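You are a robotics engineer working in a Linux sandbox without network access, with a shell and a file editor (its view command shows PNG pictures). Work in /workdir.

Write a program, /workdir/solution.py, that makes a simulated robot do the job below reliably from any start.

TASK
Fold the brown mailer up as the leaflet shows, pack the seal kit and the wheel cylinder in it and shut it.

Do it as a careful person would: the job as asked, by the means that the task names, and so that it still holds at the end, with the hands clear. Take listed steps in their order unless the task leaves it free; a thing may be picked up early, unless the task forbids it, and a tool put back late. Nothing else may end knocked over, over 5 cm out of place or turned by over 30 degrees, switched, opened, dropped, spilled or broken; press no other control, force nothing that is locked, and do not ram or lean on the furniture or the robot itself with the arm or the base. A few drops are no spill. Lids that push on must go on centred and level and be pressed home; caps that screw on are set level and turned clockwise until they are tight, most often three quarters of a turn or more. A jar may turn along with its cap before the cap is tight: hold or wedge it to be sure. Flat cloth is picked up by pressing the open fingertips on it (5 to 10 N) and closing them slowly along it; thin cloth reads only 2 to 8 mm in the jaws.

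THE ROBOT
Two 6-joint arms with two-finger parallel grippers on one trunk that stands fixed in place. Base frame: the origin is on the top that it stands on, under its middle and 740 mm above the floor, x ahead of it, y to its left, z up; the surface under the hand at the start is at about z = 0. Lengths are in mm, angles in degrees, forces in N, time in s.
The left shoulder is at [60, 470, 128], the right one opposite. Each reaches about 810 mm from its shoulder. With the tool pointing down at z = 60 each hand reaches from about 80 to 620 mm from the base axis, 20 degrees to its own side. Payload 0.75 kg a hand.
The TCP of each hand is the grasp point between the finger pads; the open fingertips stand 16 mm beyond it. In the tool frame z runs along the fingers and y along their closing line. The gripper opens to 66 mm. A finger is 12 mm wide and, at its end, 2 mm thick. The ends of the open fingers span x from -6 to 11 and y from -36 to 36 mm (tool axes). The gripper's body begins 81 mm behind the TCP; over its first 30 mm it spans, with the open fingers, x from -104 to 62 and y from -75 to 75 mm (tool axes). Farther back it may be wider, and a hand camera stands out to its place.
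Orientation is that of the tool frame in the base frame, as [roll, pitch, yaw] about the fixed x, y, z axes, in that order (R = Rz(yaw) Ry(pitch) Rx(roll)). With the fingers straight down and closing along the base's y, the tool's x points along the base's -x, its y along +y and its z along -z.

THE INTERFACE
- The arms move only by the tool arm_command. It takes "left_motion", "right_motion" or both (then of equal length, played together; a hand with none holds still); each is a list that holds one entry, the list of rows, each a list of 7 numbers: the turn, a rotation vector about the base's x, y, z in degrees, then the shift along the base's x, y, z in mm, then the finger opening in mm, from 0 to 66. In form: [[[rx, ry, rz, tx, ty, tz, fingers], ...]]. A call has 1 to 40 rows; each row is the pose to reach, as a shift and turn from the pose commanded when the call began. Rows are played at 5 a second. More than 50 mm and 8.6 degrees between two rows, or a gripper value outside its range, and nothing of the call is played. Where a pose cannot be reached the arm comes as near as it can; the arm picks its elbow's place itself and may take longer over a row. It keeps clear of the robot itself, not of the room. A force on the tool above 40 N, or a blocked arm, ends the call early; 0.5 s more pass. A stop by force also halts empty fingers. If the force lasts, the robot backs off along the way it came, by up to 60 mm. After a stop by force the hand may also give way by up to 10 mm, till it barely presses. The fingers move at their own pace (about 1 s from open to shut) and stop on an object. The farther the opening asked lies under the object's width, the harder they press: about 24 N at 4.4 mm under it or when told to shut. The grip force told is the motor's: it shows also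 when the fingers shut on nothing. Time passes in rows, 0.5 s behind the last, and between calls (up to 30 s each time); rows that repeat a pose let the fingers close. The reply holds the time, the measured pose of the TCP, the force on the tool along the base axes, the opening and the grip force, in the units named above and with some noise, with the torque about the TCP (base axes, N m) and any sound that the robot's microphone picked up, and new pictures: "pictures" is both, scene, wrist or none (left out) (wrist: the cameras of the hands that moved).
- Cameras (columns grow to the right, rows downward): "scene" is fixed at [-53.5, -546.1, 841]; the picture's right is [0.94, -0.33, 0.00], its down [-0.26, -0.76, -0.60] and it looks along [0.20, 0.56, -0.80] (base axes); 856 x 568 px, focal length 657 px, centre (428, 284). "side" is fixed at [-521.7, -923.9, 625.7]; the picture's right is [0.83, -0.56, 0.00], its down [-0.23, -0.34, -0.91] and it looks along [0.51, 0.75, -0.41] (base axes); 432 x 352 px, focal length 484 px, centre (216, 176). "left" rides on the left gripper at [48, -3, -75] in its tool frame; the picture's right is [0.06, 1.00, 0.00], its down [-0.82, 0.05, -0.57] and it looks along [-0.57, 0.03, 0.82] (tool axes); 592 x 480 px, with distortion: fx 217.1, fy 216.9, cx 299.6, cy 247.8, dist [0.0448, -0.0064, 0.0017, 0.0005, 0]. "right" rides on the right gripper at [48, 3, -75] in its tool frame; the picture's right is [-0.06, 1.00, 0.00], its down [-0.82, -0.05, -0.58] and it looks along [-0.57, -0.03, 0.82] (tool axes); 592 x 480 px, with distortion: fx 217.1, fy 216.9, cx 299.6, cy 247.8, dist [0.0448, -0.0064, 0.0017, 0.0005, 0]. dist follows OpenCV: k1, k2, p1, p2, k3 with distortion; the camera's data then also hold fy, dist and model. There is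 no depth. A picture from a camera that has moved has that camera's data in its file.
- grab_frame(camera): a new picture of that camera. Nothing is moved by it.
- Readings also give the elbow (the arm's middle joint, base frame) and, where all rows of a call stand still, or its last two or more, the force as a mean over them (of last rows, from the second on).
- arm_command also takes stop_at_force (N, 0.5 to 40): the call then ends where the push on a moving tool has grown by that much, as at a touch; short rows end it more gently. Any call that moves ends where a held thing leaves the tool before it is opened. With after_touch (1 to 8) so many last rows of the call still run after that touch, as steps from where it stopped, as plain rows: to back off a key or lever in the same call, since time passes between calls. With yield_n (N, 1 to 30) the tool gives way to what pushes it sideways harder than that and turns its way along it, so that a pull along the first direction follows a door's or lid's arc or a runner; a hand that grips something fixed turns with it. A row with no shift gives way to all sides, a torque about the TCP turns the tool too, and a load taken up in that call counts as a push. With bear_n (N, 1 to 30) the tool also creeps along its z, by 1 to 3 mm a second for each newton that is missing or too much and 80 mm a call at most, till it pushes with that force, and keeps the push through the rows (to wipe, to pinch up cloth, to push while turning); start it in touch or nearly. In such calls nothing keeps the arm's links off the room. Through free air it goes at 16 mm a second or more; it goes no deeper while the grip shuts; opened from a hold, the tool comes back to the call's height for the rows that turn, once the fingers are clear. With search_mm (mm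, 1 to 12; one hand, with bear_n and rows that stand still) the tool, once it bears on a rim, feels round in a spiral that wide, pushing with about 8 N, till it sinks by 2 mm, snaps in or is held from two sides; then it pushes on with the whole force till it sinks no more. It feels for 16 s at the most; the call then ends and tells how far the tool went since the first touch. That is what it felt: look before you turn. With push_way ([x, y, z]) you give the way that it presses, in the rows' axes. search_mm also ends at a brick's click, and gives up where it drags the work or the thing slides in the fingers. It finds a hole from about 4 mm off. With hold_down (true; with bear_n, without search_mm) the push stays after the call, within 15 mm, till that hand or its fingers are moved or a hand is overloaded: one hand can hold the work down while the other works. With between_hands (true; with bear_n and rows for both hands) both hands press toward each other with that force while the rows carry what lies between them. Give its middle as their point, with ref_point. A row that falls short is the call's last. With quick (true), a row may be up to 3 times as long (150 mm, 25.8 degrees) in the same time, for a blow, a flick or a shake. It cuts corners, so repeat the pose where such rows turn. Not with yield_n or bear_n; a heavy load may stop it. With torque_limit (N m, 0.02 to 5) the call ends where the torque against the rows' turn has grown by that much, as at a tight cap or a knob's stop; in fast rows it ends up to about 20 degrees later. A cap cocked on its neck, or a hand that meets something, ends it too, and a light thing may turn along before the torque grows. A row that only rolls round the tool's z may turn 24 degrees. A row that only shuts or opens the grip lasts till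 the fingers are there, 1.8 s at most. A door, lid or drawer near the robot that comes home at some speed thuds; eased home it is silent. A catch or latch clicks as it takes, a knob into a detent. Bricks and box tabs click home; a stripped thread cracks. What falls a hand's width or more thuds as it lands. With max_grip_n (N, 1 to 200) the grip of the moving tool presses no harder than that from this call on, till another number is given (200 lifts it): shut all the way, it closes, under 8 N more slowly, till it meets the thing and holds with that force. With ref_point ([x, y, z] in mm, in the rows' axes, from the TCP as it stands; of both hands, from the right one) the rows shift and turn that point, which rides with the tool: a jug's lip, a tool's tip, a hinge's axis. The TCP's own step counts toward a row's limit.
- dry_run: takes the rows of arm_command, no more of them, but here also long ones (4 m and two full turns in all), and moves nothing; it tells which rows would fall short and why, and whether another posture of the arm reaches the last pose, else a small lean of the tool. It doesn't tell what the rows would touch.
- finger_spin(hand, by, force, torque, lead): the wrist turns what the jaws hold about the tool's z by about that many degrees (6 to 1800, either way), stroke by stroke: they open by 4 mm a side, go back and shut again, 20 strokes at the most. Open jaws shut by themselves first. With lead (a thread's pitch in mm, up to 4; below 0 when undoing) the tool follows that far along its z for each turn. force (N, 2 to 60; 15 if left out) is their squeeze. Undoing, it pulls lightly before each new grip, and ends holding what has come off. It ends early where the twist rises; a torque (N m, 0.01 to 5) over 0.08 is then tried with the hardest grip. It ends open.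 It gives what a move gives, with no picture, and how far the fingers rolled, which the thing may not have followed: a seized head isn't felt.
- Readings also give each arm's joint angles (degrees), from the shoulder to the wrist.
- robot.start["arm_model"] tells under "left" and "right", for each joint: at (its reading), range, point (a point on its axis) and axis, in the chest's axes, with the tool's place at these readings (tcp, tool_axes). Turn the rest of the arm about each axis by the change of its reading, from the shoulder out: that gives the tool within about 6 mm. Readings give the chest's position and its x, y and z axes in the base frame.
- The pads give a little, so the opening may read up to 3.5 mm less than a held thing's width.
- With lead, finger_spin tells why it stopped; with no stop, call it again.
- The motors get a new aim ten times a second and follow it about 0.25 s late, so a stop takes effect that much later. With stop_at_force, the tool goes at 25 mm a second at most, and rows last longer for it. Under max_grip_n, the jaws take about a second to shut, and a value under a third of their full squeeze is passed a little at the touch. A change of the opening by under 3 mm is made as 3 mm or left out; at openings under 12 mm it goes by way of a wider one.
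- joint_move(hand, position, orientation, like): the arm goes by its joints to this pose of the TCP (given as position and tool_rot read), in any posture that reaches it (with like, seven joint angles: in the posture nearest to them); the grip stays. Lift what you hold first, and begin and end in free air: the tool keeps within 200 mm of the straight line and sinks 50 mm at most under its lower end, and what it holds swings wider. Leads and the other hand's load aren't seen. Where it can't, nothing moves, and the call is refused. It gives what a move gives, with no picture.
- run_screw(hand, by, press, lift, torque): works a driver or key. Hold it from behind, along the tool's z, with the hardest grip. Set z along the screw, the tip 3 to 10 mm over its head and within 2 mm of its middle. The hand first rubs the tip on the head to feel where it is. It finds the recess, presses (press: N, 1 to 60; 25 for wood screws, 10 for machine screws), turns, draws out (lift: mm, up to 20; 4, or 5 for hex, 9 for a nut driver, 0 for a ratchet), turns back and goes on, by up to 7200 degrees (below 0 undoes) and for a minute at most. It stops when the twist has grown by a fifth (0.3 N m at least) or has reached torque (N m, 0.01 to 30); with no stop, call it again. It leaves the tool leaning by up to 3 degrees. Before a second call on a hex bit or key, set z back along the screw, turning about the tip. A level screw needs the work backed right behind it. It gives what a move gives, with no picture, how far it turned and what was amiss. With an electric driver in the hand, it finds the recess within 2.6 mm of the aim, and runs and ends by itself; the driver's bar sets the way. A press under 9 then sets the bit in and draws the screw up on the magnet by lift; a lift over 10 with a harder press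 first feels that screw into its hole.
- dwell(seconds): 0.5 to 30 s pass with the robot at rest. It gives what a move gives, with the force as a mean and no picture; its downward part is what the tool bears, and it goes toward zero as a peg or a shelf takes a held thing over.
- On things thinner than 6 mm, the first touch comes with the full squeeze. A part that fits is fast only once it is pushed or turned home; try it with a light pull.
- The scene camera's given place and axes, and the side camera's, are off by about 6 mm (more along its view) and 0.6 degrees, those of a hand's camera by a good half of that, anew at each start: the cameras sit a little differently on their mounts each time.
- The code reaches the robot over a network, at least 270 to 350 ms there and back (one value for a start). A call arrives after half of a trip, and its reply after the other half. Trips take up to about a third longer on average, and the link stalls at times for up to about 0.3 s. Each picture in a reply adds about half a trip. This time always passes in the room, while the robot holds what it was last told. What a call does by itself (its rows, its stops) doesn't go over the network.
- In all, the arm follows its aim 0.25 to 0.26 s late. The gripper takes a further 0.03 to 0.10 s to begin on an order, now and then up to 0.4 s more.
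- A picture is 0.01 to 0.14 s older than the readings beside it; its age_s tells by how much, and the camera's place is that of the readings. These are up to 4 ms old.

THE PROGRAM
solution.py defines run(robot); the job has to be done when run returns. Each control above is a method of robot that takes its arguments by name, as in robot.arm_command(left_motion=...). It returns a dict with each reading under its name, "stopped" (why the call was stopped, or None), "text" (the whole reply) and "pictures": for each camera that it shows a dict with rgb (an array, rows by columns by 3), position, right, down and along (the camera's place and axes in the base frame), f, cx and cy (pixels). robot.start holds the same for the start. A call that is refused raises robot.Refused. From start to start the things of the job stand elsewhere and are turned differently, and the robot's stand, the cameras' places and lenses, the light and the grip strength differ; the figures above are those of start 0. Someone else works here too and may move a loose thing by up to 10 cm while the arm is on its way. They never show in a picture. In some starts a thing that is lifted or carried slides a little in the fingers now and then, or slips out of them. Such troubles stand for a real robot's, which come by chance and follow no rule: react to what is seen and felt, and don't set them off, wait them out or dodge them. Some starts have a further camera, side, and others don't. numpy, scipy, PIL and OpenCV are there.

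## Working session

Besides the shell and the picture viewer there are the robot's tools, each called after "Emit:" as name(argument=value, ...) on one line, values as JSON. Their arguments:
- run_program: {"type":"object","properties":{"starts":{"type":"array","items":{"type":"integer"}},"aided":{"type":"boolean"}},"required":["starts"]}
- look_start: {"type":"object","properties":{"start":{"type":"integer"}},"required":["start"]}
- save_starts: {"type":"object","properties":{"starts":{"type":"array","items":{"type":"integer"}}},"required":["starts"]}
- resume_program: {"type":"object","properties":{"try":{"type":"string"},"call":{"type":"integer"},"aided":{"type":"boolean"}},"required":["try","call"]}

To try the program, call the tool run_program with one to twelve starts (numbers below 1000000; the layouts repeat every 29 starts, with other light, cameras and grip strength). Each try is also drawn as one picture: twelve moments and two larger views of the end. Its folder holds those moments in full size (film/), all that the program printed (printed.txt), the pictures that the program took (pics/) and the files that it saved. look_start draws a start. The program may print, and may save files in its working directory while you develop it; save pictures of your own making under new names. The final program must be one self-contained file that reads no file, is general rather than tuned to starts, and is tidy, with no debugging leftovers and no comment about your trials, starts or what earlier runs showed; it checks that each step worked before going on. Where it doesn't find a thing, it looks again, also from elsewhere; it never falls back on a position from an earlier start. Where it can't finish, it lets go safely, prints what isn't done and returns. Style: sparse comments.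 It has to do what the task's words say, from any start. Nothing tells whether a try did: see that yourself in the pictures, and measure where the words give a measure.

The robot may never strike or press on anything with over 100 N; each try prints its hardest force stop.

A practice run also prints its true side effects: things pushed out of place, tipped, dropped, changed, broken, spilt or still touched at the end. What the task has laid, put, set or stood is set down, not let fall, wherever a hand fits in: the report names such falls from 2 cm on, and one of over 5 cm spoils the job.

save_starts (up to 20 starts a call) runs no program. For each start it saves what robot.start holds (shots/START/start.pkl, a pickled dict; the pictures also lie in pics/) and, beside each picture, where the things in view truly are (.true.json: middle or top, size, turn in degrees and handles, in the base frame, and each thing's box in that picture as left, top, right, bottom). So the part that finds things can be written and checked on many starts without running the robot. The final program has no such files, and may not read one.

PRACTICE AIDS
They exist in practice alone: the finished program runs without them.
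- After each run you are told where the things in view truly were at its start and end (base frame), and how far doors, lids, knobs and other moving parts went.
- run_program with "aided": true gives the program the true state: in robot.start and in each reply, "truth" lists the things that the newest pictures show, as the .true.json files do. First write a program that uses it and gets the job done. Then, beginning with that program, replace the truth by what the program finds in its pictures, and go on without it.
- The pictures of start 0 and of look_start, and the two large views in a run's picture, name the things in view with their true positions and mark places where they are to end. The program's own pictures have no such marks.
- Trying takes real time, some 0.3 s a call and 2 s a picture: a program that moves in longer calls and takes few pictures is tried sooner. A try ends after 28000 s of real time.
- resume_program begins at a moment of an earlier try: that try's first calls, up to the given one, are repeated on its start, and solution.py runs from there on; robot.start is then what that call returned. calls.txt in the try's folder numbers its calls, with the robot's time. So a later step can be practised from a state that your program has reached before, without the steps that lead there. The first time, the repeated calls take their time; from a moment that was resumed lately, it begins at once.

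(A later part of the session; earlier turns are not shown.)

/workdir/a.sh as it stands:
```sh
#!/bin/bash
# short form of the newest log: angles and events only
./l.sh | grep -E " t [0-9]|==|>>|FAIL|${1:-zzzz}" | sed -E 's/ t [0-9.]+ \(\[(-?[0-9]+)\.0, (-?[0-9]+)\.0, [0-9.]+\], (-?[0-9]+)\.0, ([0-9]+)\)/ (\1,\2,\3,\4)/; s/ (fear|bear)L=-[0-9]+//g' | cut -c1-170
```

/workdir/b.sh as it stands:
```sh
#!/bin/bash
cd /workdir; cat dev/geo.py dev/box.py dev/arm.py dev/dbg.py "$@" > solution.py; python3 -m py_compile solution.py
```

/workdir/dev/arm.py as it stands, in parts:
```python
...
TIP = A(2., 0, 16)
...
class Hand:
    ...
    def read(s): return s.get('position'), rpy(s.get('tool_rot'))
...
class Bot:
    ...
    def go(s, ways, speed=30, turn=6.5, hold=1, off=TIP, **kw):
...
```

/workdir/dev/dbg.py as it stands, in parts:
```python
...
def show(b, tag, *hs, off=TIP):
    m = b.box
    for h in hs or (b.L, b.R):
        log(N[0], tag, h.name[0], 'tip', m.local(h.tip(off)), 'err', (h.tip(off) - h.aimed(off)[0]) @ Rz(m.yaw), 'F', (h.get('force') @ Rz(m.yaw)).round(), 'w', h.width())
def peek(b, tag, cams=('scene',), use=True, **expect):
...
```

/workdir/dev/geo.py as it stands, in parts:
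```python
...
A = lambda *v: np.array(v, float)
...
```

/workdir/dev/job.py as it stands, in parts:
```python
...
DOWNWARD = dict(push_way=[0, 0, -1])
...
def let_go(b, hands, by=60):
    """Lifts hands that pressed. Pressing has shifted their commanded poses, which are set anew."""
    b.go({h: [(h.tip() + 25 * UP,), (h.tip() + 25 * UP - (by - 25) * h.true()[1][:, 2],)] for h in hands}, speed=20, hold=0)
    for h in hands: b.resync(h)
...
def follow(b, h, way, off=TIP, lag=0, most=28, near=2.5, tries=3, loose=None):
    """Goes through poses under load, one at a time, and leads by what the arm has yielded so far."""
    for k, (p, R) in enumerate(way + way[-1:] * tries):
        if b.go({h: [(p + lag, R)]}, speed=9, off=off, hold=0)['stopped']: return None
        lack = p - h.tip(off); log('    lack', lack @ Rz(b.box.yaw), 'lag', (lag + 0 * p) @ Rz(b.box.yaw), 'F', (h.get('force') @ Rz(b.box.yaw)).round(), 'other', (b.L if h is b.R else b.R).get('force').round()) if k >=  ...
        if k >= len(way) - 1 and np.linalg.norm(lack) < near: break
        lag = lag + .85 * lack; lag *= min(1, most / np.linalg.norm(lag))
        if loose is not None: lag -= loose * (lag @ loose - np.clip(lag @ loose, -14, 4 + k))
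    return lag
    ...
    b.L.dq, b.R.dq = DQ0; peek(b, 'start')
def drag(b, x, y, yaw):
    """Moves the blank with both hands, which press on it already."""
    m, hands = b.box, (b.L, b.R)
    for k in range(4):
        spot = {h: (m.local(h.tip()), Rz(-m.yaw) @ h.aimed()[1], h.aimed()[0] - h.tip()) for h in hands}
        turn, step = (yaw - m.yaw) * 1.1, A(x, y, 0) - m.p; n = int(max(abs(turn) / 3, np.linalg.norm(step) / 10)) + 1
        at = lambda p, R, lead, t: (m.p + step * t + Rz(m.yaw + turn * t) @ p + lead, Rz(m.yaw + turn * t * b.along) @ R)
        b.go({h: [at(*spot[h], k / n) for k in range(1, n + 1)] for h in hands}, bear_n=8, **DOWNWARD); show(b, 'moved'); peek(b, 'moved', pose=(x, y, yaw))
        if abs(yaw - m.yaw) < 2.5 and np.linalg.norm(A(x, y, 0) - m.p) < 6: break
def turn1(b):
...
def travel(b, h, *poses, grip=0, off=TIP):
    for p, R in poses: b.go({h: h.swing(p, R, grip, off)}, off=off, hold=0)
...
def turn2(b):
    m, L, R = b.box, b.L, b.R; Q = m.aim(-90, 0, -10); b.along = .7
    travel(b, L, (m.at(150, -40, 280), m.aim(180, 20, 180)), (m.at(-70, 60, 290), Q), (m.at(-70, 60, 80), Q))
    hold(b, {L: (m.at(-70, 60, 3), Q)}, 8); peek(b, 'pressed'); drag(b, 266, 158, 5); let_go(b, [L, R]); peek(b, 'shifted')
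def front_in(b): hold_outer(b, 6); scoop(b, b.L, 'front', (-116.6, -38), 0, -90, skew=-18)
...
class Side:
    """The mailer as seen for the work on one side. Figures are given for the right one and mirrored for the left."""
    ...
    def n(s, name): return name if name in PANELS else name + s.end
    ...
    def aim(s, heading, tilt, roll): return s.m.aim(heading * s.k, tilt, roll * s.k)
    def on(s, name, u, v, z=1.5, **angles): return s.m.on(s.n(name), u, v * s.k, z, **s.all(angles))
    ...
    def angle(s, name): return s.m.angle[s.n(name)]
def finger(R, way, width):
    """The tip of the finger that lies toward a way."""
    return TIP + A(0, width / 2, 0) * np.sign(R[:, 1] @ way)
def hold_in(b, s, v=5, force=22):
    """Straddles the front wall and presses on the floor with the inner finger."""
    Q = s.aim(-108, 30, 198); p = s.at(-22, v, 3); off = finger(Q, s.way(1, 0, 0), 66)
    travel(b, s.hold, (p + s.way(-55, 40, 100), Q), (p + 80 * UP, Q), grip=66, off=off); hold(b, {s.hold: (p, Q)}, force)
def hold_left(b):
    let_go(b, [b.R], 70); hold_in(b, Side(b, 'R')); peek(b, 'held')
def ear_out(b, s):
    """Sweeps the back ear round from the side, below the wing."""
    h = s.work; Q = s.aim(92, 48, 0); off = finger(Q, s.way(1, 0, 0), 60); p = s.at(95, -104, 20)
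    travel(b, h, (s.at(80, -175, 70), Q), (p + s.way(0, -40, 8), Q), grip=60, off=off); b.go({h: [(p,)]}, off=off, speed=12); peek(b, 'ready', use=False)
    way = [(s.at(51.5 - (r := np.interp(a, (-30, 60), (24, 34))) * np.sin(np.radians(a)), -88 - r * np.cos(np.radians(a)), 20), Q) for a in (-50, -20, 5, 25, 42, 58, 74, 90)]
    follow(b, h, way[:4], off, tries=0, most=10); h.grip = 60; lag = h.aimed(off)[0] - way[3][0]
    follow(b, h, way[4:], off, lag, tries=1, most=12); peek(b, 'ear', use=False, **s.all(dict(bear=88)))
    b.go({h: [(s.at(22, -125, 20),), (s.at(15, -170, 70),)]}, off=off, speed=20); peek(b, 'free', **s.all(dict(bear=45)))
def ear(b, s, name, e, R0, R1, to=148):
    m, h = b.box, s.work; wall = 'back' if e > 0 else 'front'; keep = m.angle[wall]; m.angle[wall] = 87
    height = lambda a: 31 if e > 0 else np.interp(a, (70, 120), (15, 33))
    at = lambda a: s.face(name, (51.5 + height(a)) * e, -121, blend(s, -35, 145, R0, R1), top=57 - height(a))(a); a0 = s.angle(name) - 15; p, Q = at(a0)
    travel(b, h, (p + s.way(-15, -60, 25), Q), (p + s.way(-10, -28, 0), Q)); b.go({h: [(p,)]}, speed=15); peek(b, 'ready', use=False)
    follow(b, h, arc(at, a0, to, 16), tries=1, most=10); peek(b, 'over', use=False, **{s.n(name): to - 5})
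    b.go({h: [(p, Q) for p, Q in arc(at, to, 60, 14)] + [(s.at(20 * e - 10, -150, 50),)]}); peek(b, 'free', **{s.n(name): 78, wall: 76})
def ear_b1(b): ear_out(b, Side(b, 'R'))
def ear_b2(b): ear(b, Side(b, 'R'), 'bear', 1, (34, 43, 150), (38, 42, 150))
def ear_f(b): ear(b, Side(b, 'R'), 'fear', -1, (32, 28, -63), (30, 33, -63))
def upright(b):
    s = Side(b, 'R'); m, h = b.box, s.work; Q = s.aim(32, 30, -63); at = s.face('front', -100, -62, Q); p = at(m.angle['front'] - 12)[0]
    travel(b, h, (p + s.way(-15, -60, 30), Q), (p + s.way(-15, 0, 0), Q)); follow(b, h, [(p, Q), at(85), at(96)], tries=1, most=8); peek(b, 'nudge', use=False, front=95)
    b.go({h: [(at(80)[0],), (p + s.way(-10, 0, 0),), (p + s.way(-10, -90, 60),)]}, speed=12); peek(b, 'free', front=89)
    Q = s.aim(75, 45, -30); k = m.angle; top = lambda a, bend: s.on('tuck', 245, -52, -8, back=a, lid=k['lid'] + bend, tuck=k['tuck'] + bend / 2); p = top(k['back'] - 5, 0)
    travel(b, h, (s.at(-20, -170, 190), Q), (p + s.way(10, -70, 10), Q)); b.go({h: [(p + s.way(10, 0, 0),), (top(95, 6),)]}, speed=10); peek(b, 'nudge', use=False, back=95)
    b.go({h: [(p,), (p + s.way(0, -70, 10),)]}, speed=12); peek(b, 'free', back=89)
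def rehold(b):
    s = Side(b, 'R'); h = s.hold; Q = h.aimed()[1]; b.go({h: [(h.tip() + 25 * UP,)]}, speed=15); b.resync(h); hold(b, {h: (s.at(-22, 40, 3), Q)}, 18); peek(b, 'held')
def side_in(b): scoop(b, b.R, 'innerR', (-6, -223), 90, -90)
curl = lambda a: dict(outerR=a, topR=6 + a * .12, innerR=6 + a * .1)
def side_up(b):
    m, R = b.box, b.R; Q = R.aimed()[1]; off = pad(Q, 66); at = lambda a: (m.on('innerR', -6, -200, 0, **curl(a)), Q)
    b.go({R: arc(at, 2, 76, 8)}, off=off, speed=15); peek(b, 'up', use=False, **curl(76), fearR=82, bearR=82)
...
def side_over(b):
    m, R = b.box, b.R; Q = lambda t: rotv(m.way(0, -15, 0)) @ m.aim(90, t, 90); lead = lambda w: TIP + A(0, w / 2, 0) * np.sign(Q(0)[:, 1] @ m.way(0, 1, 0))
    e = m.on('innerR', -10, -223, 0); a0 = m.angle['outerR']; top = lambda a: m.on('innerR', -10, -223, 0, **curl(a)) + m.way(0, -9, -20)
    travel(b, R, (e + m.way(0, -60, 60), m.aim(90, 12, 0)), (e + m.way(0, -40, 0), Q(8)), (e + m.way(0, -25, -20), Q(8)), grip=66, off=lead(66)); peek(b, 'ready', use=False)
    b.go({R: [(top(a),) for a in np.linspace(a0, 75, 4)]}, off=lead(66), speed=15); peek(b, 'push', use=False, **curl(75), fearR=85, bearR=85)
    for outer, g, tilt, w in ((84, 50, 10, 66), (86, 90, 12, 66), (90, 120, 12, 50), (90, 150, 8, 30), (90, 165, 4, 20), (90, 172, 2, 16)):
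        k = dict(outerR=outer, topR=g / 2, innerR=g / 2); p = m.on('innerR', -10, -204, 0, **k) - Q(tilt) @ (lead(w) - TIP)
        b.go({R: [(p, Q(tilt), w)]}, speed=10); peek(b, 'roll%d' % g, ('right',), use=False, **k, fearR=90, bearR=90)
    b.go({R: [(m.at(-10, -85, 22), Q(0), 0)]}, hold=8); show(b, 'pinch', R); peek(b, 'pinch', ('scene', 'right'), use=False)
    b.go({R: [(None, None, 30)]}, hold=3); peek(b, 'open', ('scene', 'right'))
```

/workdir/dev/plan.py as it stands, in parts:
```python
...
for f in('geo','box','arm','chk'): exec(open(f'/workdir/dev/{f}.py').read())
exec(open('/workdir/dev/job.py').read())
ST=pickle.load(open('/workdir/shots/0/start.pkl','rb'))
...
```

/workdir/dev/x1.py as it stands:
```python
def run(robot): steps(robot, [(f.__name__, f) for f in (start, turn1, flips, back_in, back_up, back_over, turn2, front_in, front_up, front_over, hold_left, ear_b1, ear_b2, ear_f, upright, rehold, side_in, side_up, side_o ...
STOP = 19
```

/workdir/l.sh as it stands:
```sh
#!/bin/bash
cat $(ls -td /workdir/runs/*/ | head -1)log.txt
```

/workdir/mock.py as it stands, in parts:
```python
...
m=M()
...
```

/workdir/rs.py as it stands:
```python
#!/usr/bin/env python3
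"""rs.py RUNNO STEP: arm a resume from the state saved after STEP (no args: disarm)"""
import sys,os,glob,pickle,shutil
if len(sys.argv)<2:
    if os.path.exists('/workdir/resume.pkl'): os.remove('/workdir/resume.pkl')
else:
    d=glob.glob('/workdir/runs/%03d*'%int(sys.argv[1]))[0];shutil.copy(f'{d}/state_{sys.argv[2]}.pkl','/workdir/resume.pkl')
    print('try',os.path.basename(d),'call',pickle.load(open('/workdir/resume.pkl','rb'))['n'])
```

View /tmp/v.png

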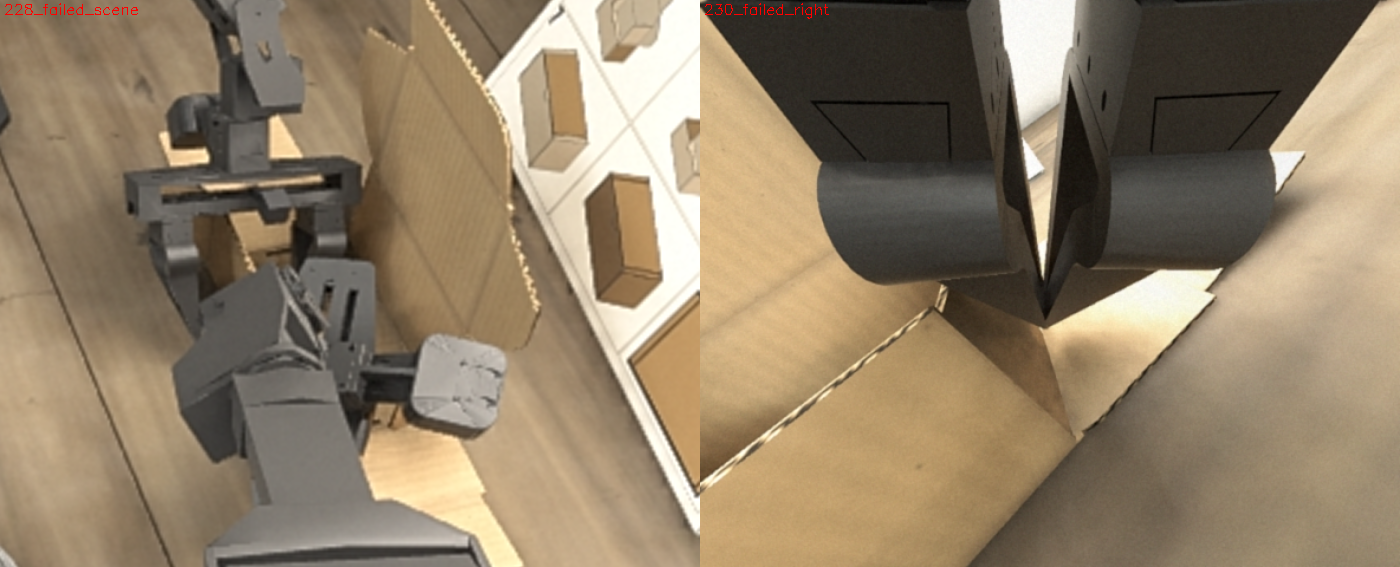

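```bash
cd /workdir; python3 - <<'E'
s=open('dev/job.py').read()
s=s.replace("for k, (p, R) in enumerate(way + way[-1:] * tries):\n        if b.go({h: [(p + lag, R)]}","for k, (p, *rest) in enumerate(way + way[-1:] * tries):\n        if b.go({h: [(p + lag, *rest)]}")
old=s[s.index('def ear_out('):s.index('def ear(b, s')]
s=s.replace(old,'''def sweep(b, s, name, e, Q, more=()):
    """Sweeps an ear round from the side with the inner face of one finger, low down, so that its wall does not lean."""
    h = s.work
    def at(a, r, z, w):
        side = finger(Q, s.way(e, 0, 0), w) - TIP
        return s.at(e * (51.5 - r * np.sin(np.radians(a))), -88 - r * np.cos(np.radians(a)), z) - Q @ side, Q, w
    p = at(-68, 45, 17, 60)[0]; travel(b, h, (p + s.way(-15 * e, -70, 50), Q), (p + s.way(0, -40, 8), Q), grip=60); b.go({h: [(p,)]}, speed=12); peek(b, 'ready', use=False)
    way = [at(*k) for k in ((-50, 26, 17, 60), (-20, 24, 17, 60), (5, 26, 17, 44), (25, 30, 19, 28), (42, 33, 21, 28), (58, 34, 23, 28), (74, 34, 25, 28), (90, 34, 27, 28), *more)]
    follow(b, h, way, tries=1, most=10); peek(b, 'ear', use=False, **{s.n(name): 145 if more else 90})
    b.go({h: [w for w in way[:6:-1]] + [(s.at(15 * e, -125, 27),), (s.at(10 * e, -170, 70),)]}, speed=20); peek(b, 'free', **{s.n(name): 78 if more else 48})
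''')
s=s.replace("def ear_b1(b): ear_out(b, Side(b, 'R'))","def ear_b1(b): s = Side(b, 'R'); sweep(b, s, 'bear', 1, s.aim(92, 48, 0))")
s=s.replace("def ear_f(b): ear(b, Side(b, 'R'), 'fear', -1, (32, 28, -63), (30, 33, -63))","def ear_f(b): s = Side(b, 'R'); sweep(b, s, 'fear', -1, s.aim(88, 38, 0), [(102, 34, 29, 0), (116, 35, 31, 0), (128, 35, 33, 0), (138, 36, 33, 0)])")
open('dev/job.py','w').write(s)
E
./b.sh dev/job.py dev/x1.py; OWN=1 Q=1 ./mock.py 0 2>&1 | head -5
```

```text
ready [49. 40. 95.] [ 35.  18. -43.] rwp:7(/) lbox:6(rail/front)
ear [49. 40. 95.] [ 27.  27. -35.] rwp:9(/) lbox:6(rail/front) rbox:-3(finger/fearR)
free [49. 40. 95.] [ 38.  27. -53.] lbox:6(rail/front)
nudge [49. 40. 95.] [-27.  55. 131.] lbox:6(rail/front)
free [49. 40. 95.] [-29.  54. 135.] lbox:6(rail/front)
```

```bash
cd /workdir; sed -i 's/s.aim(88, 38, 0)/s.aim(88, 34, 0)/' dev/job.py; ./b.sh dev/job.py dev/x1.py; OWN=1 Q=1 ./mock.py 0 2>&1 | head -3
```

```text
ready [49. 40. 95.] [ 24.  23. -31.] rwp:11(/) lbox:6(rail/front)
ear [49. 40. 95.] [ 20.  33. -28.] lbox:6(rail/front) rbox:-5(finger/fearR)
free [49. 40. 95.] [ 29.  32. -44.] lbox:6(rail/front)
```

Emit:
resume_program(try="058_start0", call=213, aided=true)

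```text
start 0: the program ran to its end; ended at 477 s after 75 calls; force stops 0; side effects: parcel right inner is still touched; picture: runs/060_start0/film.png
truly, at the start (base frame, mm): brown mailer middle [159.0, 145.0, 2.0], turned -79.0 degrees; seal kit middle [77.0, -302.0, 20.0], turned 164.0 degrees; brown mailer inside top [163.0, 146.0, 3.0], turned -79.0 degrees; wheel cylinder middle [104.0, -210.0, 25.0], turned 164.0 degrees; brown mailer right lid wing middle [341.0, 77.0, 2.0], turned to 0.0 degrees (shut 90.0, open 0.0); brown mailer right back ear middle [260.0, 55.0, 2.0], turned to 0.0 degrees (shut 90.0, open 0.0); brown mailer lid middle [322.0, 176.0, 2.0], turned to -0.0 degrees (shut 90.0, open 0.0); brown mailer tuck flap middle [399.0, 191.0, 2.0], turned to -0.0 degrees (shut 90.0, open 0.0); brown mailer back wall middle [241.0, 161.0, 2.0], turned to -0.0 degrees (shut 90.0, open 0.0); blue shorts middle [345.0, -374.0, 33.0], its own corners (two of the hem, then the upper outer ends) [[337.0, -426.0, 1.0], [454.0, -421.0, 1.0], [468.0, -313.0, 3.0], [319.0, -286.0, 3.0]], the middle of its top edge [424.0, -358.0, 1.0], 18% lying open; box leaflet middle [577.0, 127.0, 133.0], turned -96.0 degrees; brown mailer right outer wall middle [182.0, 26.0, 2.0], turned to -0.0 degrees (shut 90.0, open 0.0); brown mailer right wall top middle [188.0, -9.0, 2.0], turned to -0.0 degrees (shut 90.0, open 0.0); brown mailer right inner wall middle [195.0, -43.0, 2.0], turned to -0.0 degrees (shut 90.0, open 0.0); brown mailer left lid wing middle [303.0, 275.0, 2.0], turned to 0.0 degrees (shut 90.0, open 0.0); brown mailer left back ear middle [220.0, 266.0, 2.0], turned to 0.0 degrees (shut 90.0, open 0.0)
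truly, at the end (base frame, mm): brown mailer middle [299.0, 146.0, 2.0], turned -91.0 degrees; seal kit middle [77.0, -302.0, 20.0], turned 164.0 degrees; brown mailer inside top [303.0, 146.0, 3.0], turned -91.0 degrees; wheel cylinder middle [104.0, -210.0, 25.0], turned 164.0 degrees; brown mailer right inner wall middle [298.0, 77.0, 42.0], turned to 95.6 degrees (shut 90.0, open 0.0); brown mailer right outer wall middle [298.0, 57.0, 34.0], turned to 88.4 degrees (shut 90.0, open 0.0); brown mailer right front ear middle [263.0, 62.0, 36.0], turned to 89.1 degrees (shut 90.0, open 0.0); brown mailer right wall top middle [298.0, 59.0, 68.0], turned to 57.9 degrees (shut 90.0, open 0.0); brown mailer front wall middle [242.0, 147.0, 33.0], turned to 80.0 degrees (shut 90.0, open 0.0); brown mailer left front ear middle [233.0, 252.0, 30.0], turned to -31.7 degrees (shut 90.0, open 0.0); brown mailer left outer wall middle [302.0, 267.0, 2.0], turned to 0.0 degrees (shut 90.0, open 0.0); brown mailer back wall middle [356.0, 145.0, 34.0], turned to 80.4 degrees (shut 90.0, open 0.0); brown mailer right lid wing middle [360.0, 45.0, 116.0], turned to 12.6 degrees (shut 90.0, open 0.0); brown mailer left wall top middle [302.0, 303.0, 2.0], turned to 0.1 degrees (shut 90.0, open 0.0); brown mailer lid middle [367.0, 145.0, 115.0], turned to 3.2 degrees (shut 90.0, open 0.0); brown mailer left inner wall middle [303.0, 338.0, 2.0], turned to 0.0 degrees (shut 90.0, open 0.0)
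truly, parts that move: brown mailer right lid wing turns from 90 (shut) to 0 (open) degrees: 0 at the start, -0.7 to 29.3 on the way, 12.6 at the end; brown mailer right back ear turns from 90 (shut) to 0 (open) degrees: 0 at the start, 0 to 97.8 on the way, 89.1 at the end; brown mailer lid turns from 90 (shut) to 0 (open) degrees: -0 at the start, -6.7 to 11.7 on the way, 3.2 at the end; brown mailer tuck flap turns from 90 (shut) to 0 (open) degrees: -0 at the start, -0 to 15.2 on the way, 15.2 at the end; brown mailer back wall turns from 90 (shut) to 0 (open) degrees: -0 at the start, -0 to 92.9 on the way, 80.4 at the end; brown mailer right outer wall turns from 90 (shut) to 0 (open) degrees: -0 at the start, -0 to 91.5 on the way, 88.4 at the end; brown mailer right wall top turns from 90 (shut) to 0 (open) degrees: -0 at the start, -0 to 76.1 on the way, 57.9 at the end; brown mailer right inner wall turns from 90 (shut) to 0 (open) degrees: -0 at the start, -0 to 113.3 on the way, 95.6 at the end
```

```bash
cd /workdir; ./a.sh "got|hold|under|pinch|lack"
```

```text
== ear_f
217 ready (298,153,-3,0) front=90 back=80 lid=4 bearR=74 innerR=12
    lack [-0.5 -0.7  0.5] lag [-1.4  2.1 -0.1] F [ -6. -17.   1.] other [-2.  5. 27.]
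230 ear (300,154,-1,0) front=78 back=80 fearR=140 bearR=74 wingR=13 innerR=12
232 free (300,153,-1,0) front=78 back=80 fearR=74 bearR=69 wingR=13 innerR=12
== upright
    lack [ 0.8 -1.7 -2.7] lag [1.  0.8 4. ] F [ -5. -20.   0.] other [-2.  4. 27.]
    lack [0.6 0.2 1. ] lag [ 1.6 -0.6  1.6] F [ 1. 15.  1.] other [-2.  5. 26.]
239 nudge (300,153,-1,0) front=93 back=80 fearR=74 bearR=69 wingR=13 innerR=12
241 free (300,153,-1,0) front=91 back=80 fearR=74 bearR=69 wingR=13 innerR=12
245 nudge (300,153,-1,0) front=91 back=93 lid=12 tuck=15 fearR=74 bearR=69 wingR=13
247 free (300,153,-1,0) front=91 back=93 lid=5 tuck=15 fearR=74 bearR=69 wingR=13
== rehold
  hold l [ 3.  -3.8 -3.9] F [-5.6  9.2 26. ] [-0.11, -0.41, -0.08]
254 held (302,150,-1,0) front=91 back=92 lid=5 tuck=15 fearR=74 bearR=69 wingR=13
== side_in
260 under r tip [  -3.7 -206.1    1.3] err [ 2.3 -1.3  1.5] F [ -5. -13.   7.] w 65.9
== side_up
262 up (303,149,-1,0) front=81 back=80 lid=5 tuck=15 fearR=86 bearR=85 wingR=13 outerR=74 topR=8 innerR=26
264 free (303,149,-1,0) front=81 back=80 fearR=74 bearR=74 wingR=13 outerR=35 innerR=16
== side_over
268 ready (303,149,-1,0) front=81 back=80 lid=4 fearR=74 outerR=35 innerR=16
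270 push (303,149,-1,0) front=78 back=80 fearR=84 bearR=84 wingR=13 outerR=71 topR=9 innerR=28
272 roll50 (303,149,-1,0) front=78 back=80 lid=4 fearR=90 bearR=90 wingR=13 outerR=90 topR=12 innerR=30
274 roll90 (303,149,-1,0) front=78 back=80 lid=4 fearR=90 bearR=90 wingR=13 outerR=90 topR=50 innerR=37
276 roll120 (303,149,-1,0) front=78 back=80 lid=4 fearR=89 bearR=89 wingR=13 outerR=88 topR=76 innerR=43
277 >> stopped in row 3 (right hand): the held thing left the tool; the commanded pose is now the measured one
278 roll150 (303,149,-1,0) front=79 back=80 lid=4 fearR=98 wingR=13 outerR=92 topR=72 innerR=79
280 roll165 (304,150,-1,0) front=79 back=80 lid=4 fearR=90 wingR=13 outerR=90 topR=69 innerR=96
281 >> stopped in row 2 (right hand): the held thing left the tool; the commanded pose is now the measured one
282 roll172 (304,152,-1,0) front=79 back=80 lid=3 fearR=89 wingR=13 outerR=89 topR=65 innerR=104
283 pinch r tip [ -6.5 -81.4  33.2] err [ 3.5  3.6 11.2] F [ -6. -23.   0.] w 8.4
285 pinch (303,153,-2,0) front=80 back=80 lid=3 fearR=90 bearR=90 wingR=13 outerR=90 topR=67 innerR=113
288 open (300,146,-1,0) front=80 back=80 lid=3 fearR=89 wingR=13 outerR=88 topR=58 innerR=96
```

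```bash
cd /workdir
python3 - <<'E'
s=open('dev/job.py').read()
s=s.replace("def ear(b, s, name, e, R0, R1, to=148):","def ear(b, s, name, e, R0, R1, to=168):").replace("keep = m.angle[wall]; m.angle[wall] = 87","m.angle[wall] = 80")
s=s.replace("(138, 36, 33, 0)])","(140, 36, 33, 0), (152, 36, 33, 0), (162, 36, 33, 0)])")
s=s.replace("[w for w in way[:6:-1]] + [(s.at(15 * e, -125, 27),), (s.at(10 * e, -170, 70),)]","way[:6:-1] + ([(s.at(-22, -102, 30),), (s.at(-25, -130, 90),)] if more else [(s.at(15 * e, -125, 27),), (s.at(10 * e, -170, 70),)])")
open('dev/job.py','w').write(s)
E
./b.sh dev/job.py dev/x1.py; ./rs.py 58 ear_b1; OWN=1 ./mock.py 0 2>&1 | head -7
```

```text
try 058_start0 call 198
ready lbox:7(rail/front)
over hh:14(cam/rail) lbox:7(rail/front) rbox:6(block/fearR)
free hh:16(cam/rail) lbox:7(rail/front)
ready rwp:11(/) lbox:7(rail/front)
ear lbox:7(rail/front) rbox:-9(finger/front)
free lbox:7(rail/front)
nudge lbox:7(rail/front)
```

Emit:
resume_program(try="058_start0", call=198, aided=true)

```text
start 0: the program ran to its end; ended at 481 s after 92 calls; force stops 0; side effects: parcel is still touched; parcel right inner is still touched; picture: runs/061_start0/film.png
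truly, at the start (base frame, mm): brown mailer middle [159.0, 145.0, 2.0], turned -79.0 degrees; seal kit middle [77.0, -302.0, 20.0], turned 164.0 degrees; brown mailer inside top [163.0, 146.0, 3.0], turned -79.0 degrees; wheel cylinder middle [104.0, -210.0, 25.0], turned 164.0 degrees; brown mailer right lid wing middle [341.0, 77.0, 2.0], turned to 0.0 degrees (shut 90.0, open 0.0); brown mailer right back ear middle [260.0, 55.0, 2.0], turned to 0.0 degrees (shut 90.0, open 0.0); brown mailer lid middle [322.0, 176.0, 2.0], turned to -0.0 degrees (shut 90.0, open 0.0); brown mailer tuck flap middle [399.0, 191.0, 2.0], turned to -0.0 degrees (shut 90.0, open 0.0); brown mailer back wall middle [241.0, 161.0, 2.0], turned to -0.0 degrees (shut 90.0, open 0.0); blue shorts middle [345.0, -374.0, 33.0], its own corners (two of the hem, then the upper outer ends) [[337.0, -426.0, 1.0], [454.0, -421.0, 1.0], [468.0, -313.0, 3.0], [319.0, -286.0, 3.0]], the middle of its top edge [424.0, -358.0, 1.0], 18% lying open; box leaflet middle [577.0, 127.0, 133.0], turned -96.0 degrees; brown mailer right outer wall middle [182.0, 26.0, 2.0], turned to -0.0 degrees (shut 90.0, open 0.0); brown mailer right wall top middle [188.0, -9.0, 2.0], turned to -0.0 degrees (shut 90.0, open 0.0); brown mailer right inner wall middle [195.0, -43.0, 2.0], turned to -0.0 degrees (shut 90.0, open 0.0); brown mailer left lid wing middle [303.0, 275.0, 2.0], turned to 0.0 degrees (shut 90.0, open 0.0); brown mailer left back ear middle [220.0, 266.0, 2.0], turned to 0.0 degrees (shut 90.0, open 0.0)
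truly, at the end (base frame, mm): brown mailer middle [300.0, 147.0, 2.0], turned -92.0 degrees; seal kit middle [77.0, -302.0, 20.0], turned 164.0 degrees; brown mailer inside top [304.0, 147.0, 3.0], turned -92.0 degrees; wheel cylinder middle [104.0, -210.0, 25.0], turned 164.0 degrees; brown mailer right inner wall middle [298.0, 76.0, 42.0], turned to 96.0 degrees (shut 90.0, open 0.0); brown mailer right outer wall middle [298.0, 58.0, 34.0], turned to 88.5 degrees (shut 90.0, open 0.0); brown mailer right front ear middle [269.0, 62.0, 32.0], turned to 89.4 degrees (shut 90.0, open 0.0); brown mailer right wall top middle [298.0, 60.0, 68.0], turned to 59.5 degrees (shut 90.0, open 0.0); brown mailer right back ear middle [332.0, 60.0, 36.0], turned to 89.1 degrees (shut 90.0, open 0.0); brown mailer front wall middle [249.0, 148.0, 34.0], turned to 90.5 degrees (shut 90.0, open 0.0); brown mailer left front ear middle [240.0, 253.0, 33.0], turned to -31.6 degrees (shut 90.0, open 0.0); brown mailer left outer wall middle [304.0, 268.0, 2.0], turned to 0.0 degrees (shut 90.0, open 0.0); brown mailer right lid wing middle [348.0, 60.0, 119.0], turned to 69.4 degrees (shut 90.0, open 0.0); brown mailer back wall middle [357.0, 145.0, 34.0], turned to 80.3 degrees (shut 90.0, open 0.0); brown mailer left wall top middle [305.0, 303.0, 2.0], turned to 0.1 degrees (shut 90.0, open 0.0); brown mailer left back ear middle [373.0, 248.0, 30.0], turned to -37.1 degrees (shut 90.0, open 0.0)
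truly, parts that move: brown mailer right lid wing turns from 90 (shut) to 0 (open) degrees: 0 at the start, -0.5 to 140.4 on the way, 69.4 at the end; brown mailer right back ear turns from 90 (shut) to 0 (open) degrees: 0 at the start, 0 to 163.6 on the way, 89.1 at the end; brown mailer lid turns from 90 (shut) to 0 (open) degrees: -0 at the start, -8 to 12.7 on the way, -2.2 at the end; brown mailer tuck flap turns from 90 (shut) to 0 (open) degrees: -0 at the start, -0 to 15.2 on the way, 15.2 at the end; brown mailer back wall turns from 90 (shut) to 0 (open) degrees: -0 at the start, -0 to 93.2 on the way, 80.3 at the end; brown mailer right outer wall turns from 90 (shut) to 0 (open) degrees: -0 at the start, -0.1 to 90.4 on the way, 88.5 at the end; brown mailer right wall top turns from 90 (shut) to 0 (open) degrees: -0 at the start, -0 to 70 on the way, 59.5 at the end; brown mailer right inner wall turns from 90 (shut) to 0 (open) degrees: -0 at the start, -0 to 110.6 on the way, 96 at the end
```

```bash
cd /workdir; ./a.sh "got|hold|under|pinch|lack"
```

```text
== ear_b2
202 ready (297,153,-3,0) front=90 back=93 lid=4 fearR=-32 bearR=50 innerR=12
    lack [ 1.  -0.8 -0.9] lag [-0.3  2.4  2.1] F [ -5. -19.   2.] other [-4.  6. 29.]
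212 over (298,153,-3,0) front=90 back=80 lid=4 fearR=-32 bearR=164 innerR=12
214 free (298,153,-3,0) front=90 back=80 lid=4 fearR=-32 bearR=87 innerR=12
== ear_f
218 ready (298,153,-3,0) front=90 back=80 lid=4 fearR=-32 bearR=87 innerR=12
    lack [-2.2  0.5  0.1] lag [-2.4  2.6  2.3] F [ -3. -19.   1.] other [-2.  5. 27.]
233 ear (300,154,-1,0) front=78 back=80 fearR=164 bearR=87 wingR=15 innerR=12
235 free (300,153,-1,0) front=78 back=80 fearR=88 bearR=87 wingR=15 innerR=12
== upright
    lack [ 1.4 -0.2 -0.3] lag [0.1 0.9 1.3] F [ -4. -20.  -1.] other [-2.  4. 26.]
241 nudge (300,153,-1,0) front=92 back=80 fearR=88 bearR=87 wingR=15 innerR=12
243 free (300,153,-1,0) front=91 back=80 fearR=88 bearR=87 wingR=15 innerR=12
247 nudge (300,153,-1,0) front=91 back=93 lid=13 tuck=15 fearR=88 bearR=87 wingR=15
249 free (300,153,-1,0) front=91 back=93 lid=5 tuck=15 fearR=88 bearR=87 wingR=15
== rehold
  hold l [ 3.4 -5.4 -3.5] F [-4.1  8.2 26.9] [-0.02, -0.4, -0.02]
256 held (302,149,-1,0) front=91 back=92 lid=4 tuck=15 fearR=88 bearR=87 wingR=15
== side_in
262 under r tip [  -3.8 -205.     1.2] err [ 2.2 -0.3  1.4] F [ -6. -12.   6.] w 65.9
== side_up
264 up (303,149,-1,0) front=91 back=80 lid=-6 fearR=89 bearR=87 wingR=76 outerR=81 innerR=13
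266 free (303,149,-1,0) front=91 back=80 fearR=88 bearR=87 wingR=38 outerR=38 innerR=14
== side_over
270 ready (303,149,-1,0) front=91 back=80 fearR=88 bearR=87 outerR=38 innerR=14
272 push (303,149,-1,0) front=91 back=79 fearR=88 bearR=87 wingR=75 outerR=70 topR=9 innerR=28
274 roll50 (303,149,-1,0) front=91 back=80 fearR=90 bearR=90 wingR=140 outerR=90 topR=11 innerR=28
276 roll90 (303,149,-1,0) front=91 back=80 lid=-2 fearR=90 bearR=90 wingR=76 outerR=90 topR=40 innerR=48
278 roll120 (303,149,-1,0) front=91 back=80 lid=-2 fearR=90 bearR=90 wingR=76 outerR=90 topR=63 innerR=56
279 >> stopped in row 3 (right hand): the held thing left the tool; the commanded pose is now the measured one
280 roll150 (303,149,-1,0) front=90 back=80 lid=-3 fearR=90 bearR=93 wingR=74 outerR=90 topR=70 innerR=81
281 >> stopped in row 3 (right hand): the held thing left the tool; the commanded pose is now the measured one
282 roll165 (304,150,-1,0) front=90 back=80 lid=-2 fearR=90 bearR=93 wingR=71 outerR=90 topR=70 innerR=96
283 >> stopped in row 3 (right hand): the held thing left the tool; the commanded pose is now the measured one
284 roll172 (303,151,-1,0) front=90 back=80 fearR=90 bearR=92 wingR=70 outerR=90 topR=70 innerR=102
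285 pinch r tip [ -6.  -83.2  33.6] err [ 4.   1.8 11.6] F [ -5. -23.  -1.] w 8.4
287 pinch (302,151,-2,0) front=90 back=80 fearR=90 bearR=90 wingR=70 outerR=90 topR=69 innerR=111
290 open (300,147,-2,0) front=90 back=80 fearR=89 bearR=89 wingR=69 outerR=89 topR=60 innerR=96
```

```bash
cd /workdir
python3 - <<'E'
s=open('dev/job.py').read()
i=s.index("    Q = s.aim(75, 45, -30); k = m.angle"); j=s.index("def rehold")
s=s[:i]+'''def wing_back(b):
    """Bends the lid's wing back, out of the side wall's way, and leaves the back wall upright."""
    s = Side(b, 'R'); m, h = b.box, s.work; wall = 88 - max(m.angle['lid'], 0) * .35
    at = lambda a, w: (s.on('wing', 172, -104, back=a, wing=w), s.aim(90 - w, 36, 0)); p, Q = at(m.angle['back'], s.angle('wing'))
    travel(b, h, (s.at(0, -175, 150), Q), (p - 55 * Q[:, 2], Q), grip=50); b.go({h: [(p,)]}, speed=15); b.go({h: [(*at(wall, 0), 0)]}, hold=6); peek(b, 'grip', use=False, back=wall, wingR=0)
    b.go({h: [at(wall, w) for w in (-15, -30, -45)]}, turn=5); peek(b, 'bent', use=False, back=wall, wingR=-42)
    p, Q = at(wall, -20); b.go({h: [(p, Q)]}); b.go({h: [(None, None, 40)]}, hold=3); b.go({h: [(p - 60 * Q[:, 2],), (s.at(0, -175, 150),)]}, speed=20); peek(b, 'free', back=wall, wingR=-18)
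'''+s[j:]
s=s.replace("peek(b, 'pinch', ('scene', 'right'), use=False)","peek(b, 'pinch', ('scene', 'right', 'left'), use=False)")
open('dev/job.py','w').write(s)
E
sed -i 's/upright, rehold,/upright, wing_back, rehold,/; s/STOP = 19/STOP = 99/' dev/x1.py; ./b.sh dev/job.py dev/x1.py; ./rs.py 61 ear_f; OWN=1 Q=1 ./mock.py 0 2>&1 | head -7
```

```text
try 061_start0 call 235
nudge [49. 40. 95.] [-27.  54. 128.] lbox:6(rail/front)
free [49. 40. 95.] [-29.  52. 134.] lbox:7(rail/front)
grip [49. 40. 95.] [ 27.  50. -44.] lbox:7(rail/front) rbox:-0(finger/wingR)
FAIL ValueError('unreachable right [372.2  55.6 122. ] [ 47.5  56.3  24.1  35.8  94.8 -81.7]') [('wing_back', 505, "b.go({h: [at(wall, w) for w in (-15, -30, -45)]}, turn=5); peek(b, 'bent', use=False, back"), ('_traced', 260, 'r = _go(s, ways, *a, **k)'), ('go', 221, 'rows = {h: h.rows(w, speed, turn, off[h] if isinstance(off, dict) else off) for h, w in wa')]
right [ 53.   6.  70. -30.  36. -44.] [ 85.  37. 100.  27.  54. 137.] maxstep [ 2.  5.  7.  4.  3. 10.]
```

```bash
cd /workdir; python3 - <<'E'
s=open('dev/job.py').read()
s=s.replace('''def drag(b, x, y, yaw):
    """Moves the blank with both hands, which press on it already."""
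    m, hands = b.box, (b.L, b.R)
    for k in range(4):
''','''def drag(b, x, y, goal, hands=None):
    """Moves the blank with hands that press on it already. It takes two to turn it."""
    m, hands = b.box, hands or (b.L, b.R)
    for k in range(4):
        yaw = goal if len(hands) > 1 else m.yaw
''')
s=s.replace("if abs(yaw - m.yaw) < 2.5 and np.linalg.norm(A(x, y, 0) - m.p) < 6: break","if (abs(yaw - m.yaw) < 2.5 or len(hands) < 2) and np.linalg.norm(A(x, y, 0) - m.p) < 6: break")
s=s.replace("let_go(b, [b.R], 70); hold_in(b, Side(b, 'R')); peek(b, 'held')","let_go(b, [b.R], 70); travel(b, b.R, (A(270, -110, 150), aim(90, 30, 0))); hold_in(b, Side(b, 'R'), force=8); peek(b, 'held'); b.along = 0; drag(b, 230, 160, 0, [b.L])\n    b.go({b.L: [(None,)]}, hold=7, bear_n=20, **DOWNWARD); peek(b, 'held'); show(b, 'held', b.L)")
s=s.replace("drag(b, 266, 158, 5)","drag(b, 266, 158, 13)")
open('dev/job.py','w').write(s)
E
./b.sh dev/job.py dev/x1.py; ./rs.py 57 front_over; Q=1 ./mock.py 0 2>&1 | grep -v roll
```

```text
try 057_start0 call 172
held [50. 40. 94.] [ 25.  50. -47.] rroom:8(rail/leaflet) lway:-6(block/tuck) lbox:7(rail/front)
moved [54. 34. 99.] [ 25.  50. -47.] lbox:7(rail/front)
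held [54. 34. 99.] [ 25.  50. -47.] lbox:7(rail/front)
ready [54. 34. 99.] [ 78.  22. -94.] lbox:7(rail/front) rbox:6(block/wingR)
ear [54. 34. 99.] [ 78.  16. -89.] rwp:6(/) lbox:7(rail/front) rbox:-1(finger/wingR)
free [54. 34. 99.] [ 77.  21. -91.] rwp:8(/) lbox:7(rail/front)
ready [54. 34. 99.] [-57.  34. -58.] lbox:7(rail/front)
over [54. 34. 99.] [-45.  41. -72.] hh:7(cam/rail) rfix:25(block/polefoot) lbox:7(rail/front) rbox:6(block/fearR)
free [54. 34. 99.] [-57.  38. -54.] hh:11(cam/rail) rfix:21(block/polefoot) lbox:7(rail/front)
ready [54. 34. 99.] [ 13.  20. -14.] rwp:7(/) rfix:23(block/pole) lbox:7(rail/front)
ear [54. 34. 99.] [ 11.  29. -13.] rwp:10(/) lbox:7(rail/front) rbox:-9(finger/front)
free [54. 34. 99.] [ 15.  31. -19.] lbox:7(rail/front)
nudge [54. 34. 99.] [-29.  59. 138.] rfix:6(body/pole) lbox:6(rail/front)
free [54. 34. 99.] [-31.  59. 143.] rfix:9(body/pole) lbox:7(rail/front)
grip [54. 34. 99.] [ 22.  41. -33.] lbox:7(rail/front) rbox:-1(finger/wingR)
bent [54. 34. 99.] [ 36.  81. -78.] lbox:7(rail/front) rbox:-2(finger/wingR)
free [54. 34. 99.] [ 34.  51. -60.] lbox:7(rail/front)
held [54. 36. 93.] [ 34.  51. -60.] 
up [54. 36. 93.] [20. 35. 65.] rwp:5(/) rroom:-3(rail/goods)
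free [54. 36. 93.] [45. 22. 33.] rwp:12(/)
ready [54. 36. 93.] [-16.  52. -89.] rway:6(tip/innerR)
push [54. 36. 93.] [-14.  69. -92.] rbox:0(finger/innerR)
pinch [54. 36. 93.] [-15.  78. -90.] hh:25(cam/rail) rbox:-6(finger/innerR)
open [54. 36. 93.] [-15.  78. -90.] 
mock ok
left [ 40. -21. 119. -44.  34. -66.] [ 86.   6. 145.  54.  58. 112.] maxstep [2. 7. 4. 4. 2. 4.]
right [  50.   -5.   50.  -61.   15. -102.] [ 92.  48. 126.  87.  81. 145.] maxstep [ 3.  6.  8. 16.  7. 15.]
```

```bash
cd /workdir; sed -i "s/Q = s.aim(32, 30, -63); at = s.face('front', -100, -62, Q)/Q = s.aim(88, 30, 0); at = s.face('front', -102, -58, Q)/; s/travel(b, h, (p + s.way(-15, -60, 30), Q), (p + s.way(-15, 0, 0), Q)); follow/travel(b, h, (p + s.way(-10, -70, 45), Q), (p + s.way(-10, -30, 0), Q)); follow/; s/drag(b, 230, 160, 0, \[b.L\])/drag(b, 236, 162, 0, [b.L])/" dev/job.py; ./b.sh dev/job.py dev/x1.py; ./rs.py 55 back_over; OWN=1 ./mock.py 0 2>&1 | grep -v -E "roll|deep" | sed 's/lbox:[0-9]*(rail.front)//'
```

```text
try 055_start0 call 102
pressed lway:-6(rail/tuck) lfix:7(rail/polefoot)
moved lfix:11(rail/polefoot)
shifted lbox:5(rail/tuck)
held lbox:5(rail/tuck)
up lway:12(rail/tuck)
free 
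ready lfix:7(block/pole)
free 
held lway:-14(rail/tuck) lbox:-2(body/tuck)
moved lbox:-2(body/tuck)
held lbox:-2(body/tuck)
ready lbox:-2(body/tuck) rbox:9(block/wingR)
ear lbox:-2(body/tuck) rbox:-3(finger/wingR)
free lbox:-2(body/tuck)
ready rwp:5(/) 
over hh:7(cam/rail) rwp:9(/)  rbox:5(block/fearR)
free hh:9(cam/rail) rwp:9(/) 
ready rwp:11(/) 
ear  rbox:-10(finger/front)
free 
nudge  rbox:-1(finger/front)
free 
grip  rbox:-1(finger/wingR)
FAIL ValueError('unreachable right [326.4  81.3 122.1] [ 52.4  59.8  17.   35.9  97.8 -78.8]') [('wing_back', 507, "b.go({h: [at(wall, w) for w in (-15, -30, -45)]}, turn=5); peek(b, 'bent', use=False, back"), ('_traced', 260, 'r = _go(s, ways, *a, **k)'), ('go', 221, 'rows = {h: h.rows(w, speed, turn, off[h] if isinstance(off, dict) else off) for h, w in wa')]
left [ 29. -25.  70. -56.  23. -70.] [ 95.  19. 141.  54. 106. 149.] maxstep [5. 6. 9. 7. 6. 7.]
right [  46.   -5.   61.  -51.   15. -104.] [ 76.  39. 111.  68.  65. -35.] maxstep [ 4.  6. 11.  8.  7. 10.]
```

```bash
cd /workdir; python3 - <<'E'
s=open('dev/job.py').read()
i=s.index("def wing_back(b):"); j=s.index("def rehold")
s=s[:i]+'''    Q = s.aim(75, 45, -30); k = m.angle; top = lambda a, bend: s.on('tuck', 245, -52, -8, back=a, lid=k['lid'] + bend, tuck=k['tuck'] + bend / 2); p = top(k['back'] - 5, 0)
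    travel(b, h, (s.at(-20, -170, 190), Q), (p + s.way(10, -70, 10), Q)); b.go({h: [(p + s.way(10, 0, 0),), (top(91, 5),)]}, speed=10); peek(b, 'nudge', use=False, back=89)
    b.go({h: [(p,), (p + s.way(0, -70, 10),)]}, speed=12); peek(b, 'free', back=88)
def wing_back(b):
    """Bends the lid's wing back, out of the side wall's way."""
    s = Side(b, 'R'); m, h = b.box, s.work; Q = s.aim(38, 42, 150); at = lambda t: (s.on('wing', 174, -119, 7, back=80 - 22 * t, lid=m.angle['lid'] - 9 * t, wing=-42 * t), Q)
    travel(b, h, (at(-.3)[0] + s.way(0, -10, 0), Q)); b.go({h: [at(t) for t in np.linspace(0, 1, 5)]}, speed=15); peek(b, 'bent', use=False, back=58, lid=-4, wingR=-42)
    b.go({h: [at(t) for t in (.5, 0, -.2)] + [(s.at(-10, -170, 130),)]}, speed=20); peek(b, 'free', back=79, lid=2, wingR=-18)
'''+s[j:]
open('dev/job.py','w').write(s)
E
sed -i 's/ear_f, upright, wing_back, rehold,/wing_back, ear_f, upright, rehold,/' dev/x1.py; sed -i 's/drag(b, 266, 158, 13)/drag(b, 266, 158, 11)/' dev/job.py; ./b.sh dev/job.py dev/x1.py; OWN=1 ./mock.py 0 2>&1 | grep -v -E "roll|deep" | sed 's/lbox:[0-9]*(rail.front)//' | tail -22
```

```text
ready rwp:7(/) 
over hh:7(cam/rail) rwp:11(/)  rbox:5(block/fearR)
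free hh:11(cam/rail) rwp:11(/) 
bent 
free 
ready 
ear  rbox:-10(finger/front)
free 
nudge  rbox:-1(finger/front)
free 
nudge  rbox:-5(finger/tuck)
free 
held 
up 
free 
ready rway:6(tip/innerR)
push rbox:0(finger/innerR)
pinch rbox:-6(finger/innerR)
open 
mock ok
left [ 29. -25.  70. -57.  24. -71.] [ 95.  18. 147.  57. 106. 144.] maxstep [6. 6. 9. 7. 6. 7.]
right [  47.   -5.   46.  -54.   17. -123.] [ 77.  45. 113.  70.  72.  40.] maxstep [ 3.  6.  9. 11.  7. 12.]
```

Emit:
resume_program(try="055_start0", call=102, aided=true)

```text
start 0: the program ran to its end; ended at 385 s after 134 calls; force stops 1, the hardest at 49 N; side effects: parcel right front ear is still touched; picture: runs/062_start0/film.png
truly, at the start (base frame, mm): brown mailer middle [159.0, 145.0, 2.0], turned -79.0 degrees; seal kit middle [77.0, -302.0, 20.0], turned 164.0 degrees; brown mailer inside top [163.0, 146.0, 3.0], turned -79.0 degrees; wheel cylinder middle [104.0, -210.0, 25.0], turned 164.0 degrees; brown mailer right lid wing middle [341.0, 77.0, 2.0], turned to 0.0 degrees (shut 90.0, open 0.0); brown mailer right back ear middle [260.0, 55.0, 2.0], turned to 0.0 degrees (shut 90.0, open 0.0); brown mailer lid middle [322.0, 176.0, 2.0], turned to -0.0 degrees (shut 90.0, open 0.0); brown mailer tuck flap middle [399.0, 191.0, 2.0], turned to -0.0 degrees (shut 90.0, open 0.0); brown mailer back wall middle [241.0, 161.0, 2.0], turned to -0.0 degrees (shut 90.0, open 0.0); blue shorts middle [345.0, -374.0, 33.0], its own corners (two of the hem, then the upper outer ends) [[337.0, -426.0, 1.0], [454.0, -421.0, 1.0], [468.0, -313.0, 3.0], [319.0, -286.0, 3.0]], the middle of its top edge [424.0, -358.0, 1.0], 18% lying open; box leaflet middle [577.0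, 127.0, 133.0], turned -96.0 degrees; brown mailer right outer wall middle [182.0, 26.0, 2.0], turned to -0.0 degrees (shut 90.0, open 0.0); brown mailer right wall top middle [188.0, -9.0, 2.0], turned to -0.0 degrees (shut 90.0, open 0.0); brown mailer right inner wall middle [195.0, -43.0, 2.0], turned to -0.0 degrees (shut 90.0, open 0.0); brown mailer left lid wing middle [303.0, 275.0, 2.0], turned to 0.0 degrees (shut 90.0, open 0.0); brown mailer left back ear middle [220.0, 266.0, 2.0], turned to 0.0 degrees (shut 90.0, open 0.0)
truly, at the end (base frame, mm): brown mailer middle [242.0, 179.0, 2.0], turned -86.0 degrees; seal kit middle [77.0, -302.0, 20.0], turned 164.0 degrees; brown mailer inside top [246.0, 180.0, 3.0], turned -86.0 degrees; wheel cylinder middle [104.0, -210.0, 25.0], turned 164.0 degrees; brown mailer front wall middle [191.0, 176.0, 34.0], turned to 89.4 degrees (shut 90.0, open 0.0); brown mailer right front ear middle [216.0, 80.0, 33.0], turned to 56.4 degrees (shut 90.0, open 0.0); brown mailer right outer wall middle [250.0, 59.0, 2.0], turned to 0.0 degrees (shut 90.0, open 0.0); brown mailer right back ear middle [276.0, 96.0, 32.0], turned to 88.4 degrees (shut 90.0, open 0.0); brown mailer right wall top middle [252.0, 23.0, 2.0], turned to 0.3 degrees (shut 90.0, open 0.0); brown mailer right inner wall middle [255.0, -11.0, 8.0], turned to 12.1 degrees (shut 90.0, open 0.0); brown mailer right lid wing middle [306.0, 84.0, 117.0], turned to -22.8 degrees (shut 90.0, open 0.0); brown mailer left front ear middle [172.0, 279.0, 32.0], turned to -30.6 degrees (shut 90.0, open 0.0); brown mailer back wall middle [293.0, 183.0, 34.0], turned to 90.7 degrees (shut 90.0, open 0.0); brown mailer left outer wall middle [235.0, 300.0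, 2.0], turned to 0.1 degrees (shut 90.0, open 0.0); brown mailer lid middle [291.0, 182.0, 116.0], turned to 1.9 degrees (shut 90.0, open 0.0); brown mailer left wall top middle [232.0, 336.0, 2.0], turned to 0.1 degrees (shut 90.0, open 0.0)
truly, parts that move: brown mailer right lid wing turns from 90 (shut) to 0 (open) degrees: 0 at the start, -48.8 to 0.3 on the way, -22.8 at the end; brown mailer right back ear turns from 90 (shut) to 0 (open) degrees: 0 at the start, -37.6 to 167.5 on the way, 88.4 at the end; brown mailer lid turns from 90 (shut) to 0 (open) degrees: -0 at the start, -13.1 to 13.5 on the way, 1.9 at the end; brown mailer tuck flap turns from 90 (shut) to 0 (open) degrees: -0 at the start, -0 to 84.5 on the way, 62.4 at the end; brown mailer back wall turns from 90 (shut) to 0 (open) degrees: -0 at the start, -0 to 95.9 on the way, 90.7 at the end; brown mailer right outer wall turns from 90 (shut) to 0 (open) degrees: -0 at the start, -0.1 to 5.2 on the way, 0 at the end; brown mailer right wall top turns from 90 (shut) to 0 (open) degrees: -0 at the start, -0 to 1 on the way, 0.3 at the end; brown mailer right inner wall turns from 90 (shut) to 0 (open) degrees: -0 at the start, -0 to 12.1 on the way, 12.1 at the end
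```

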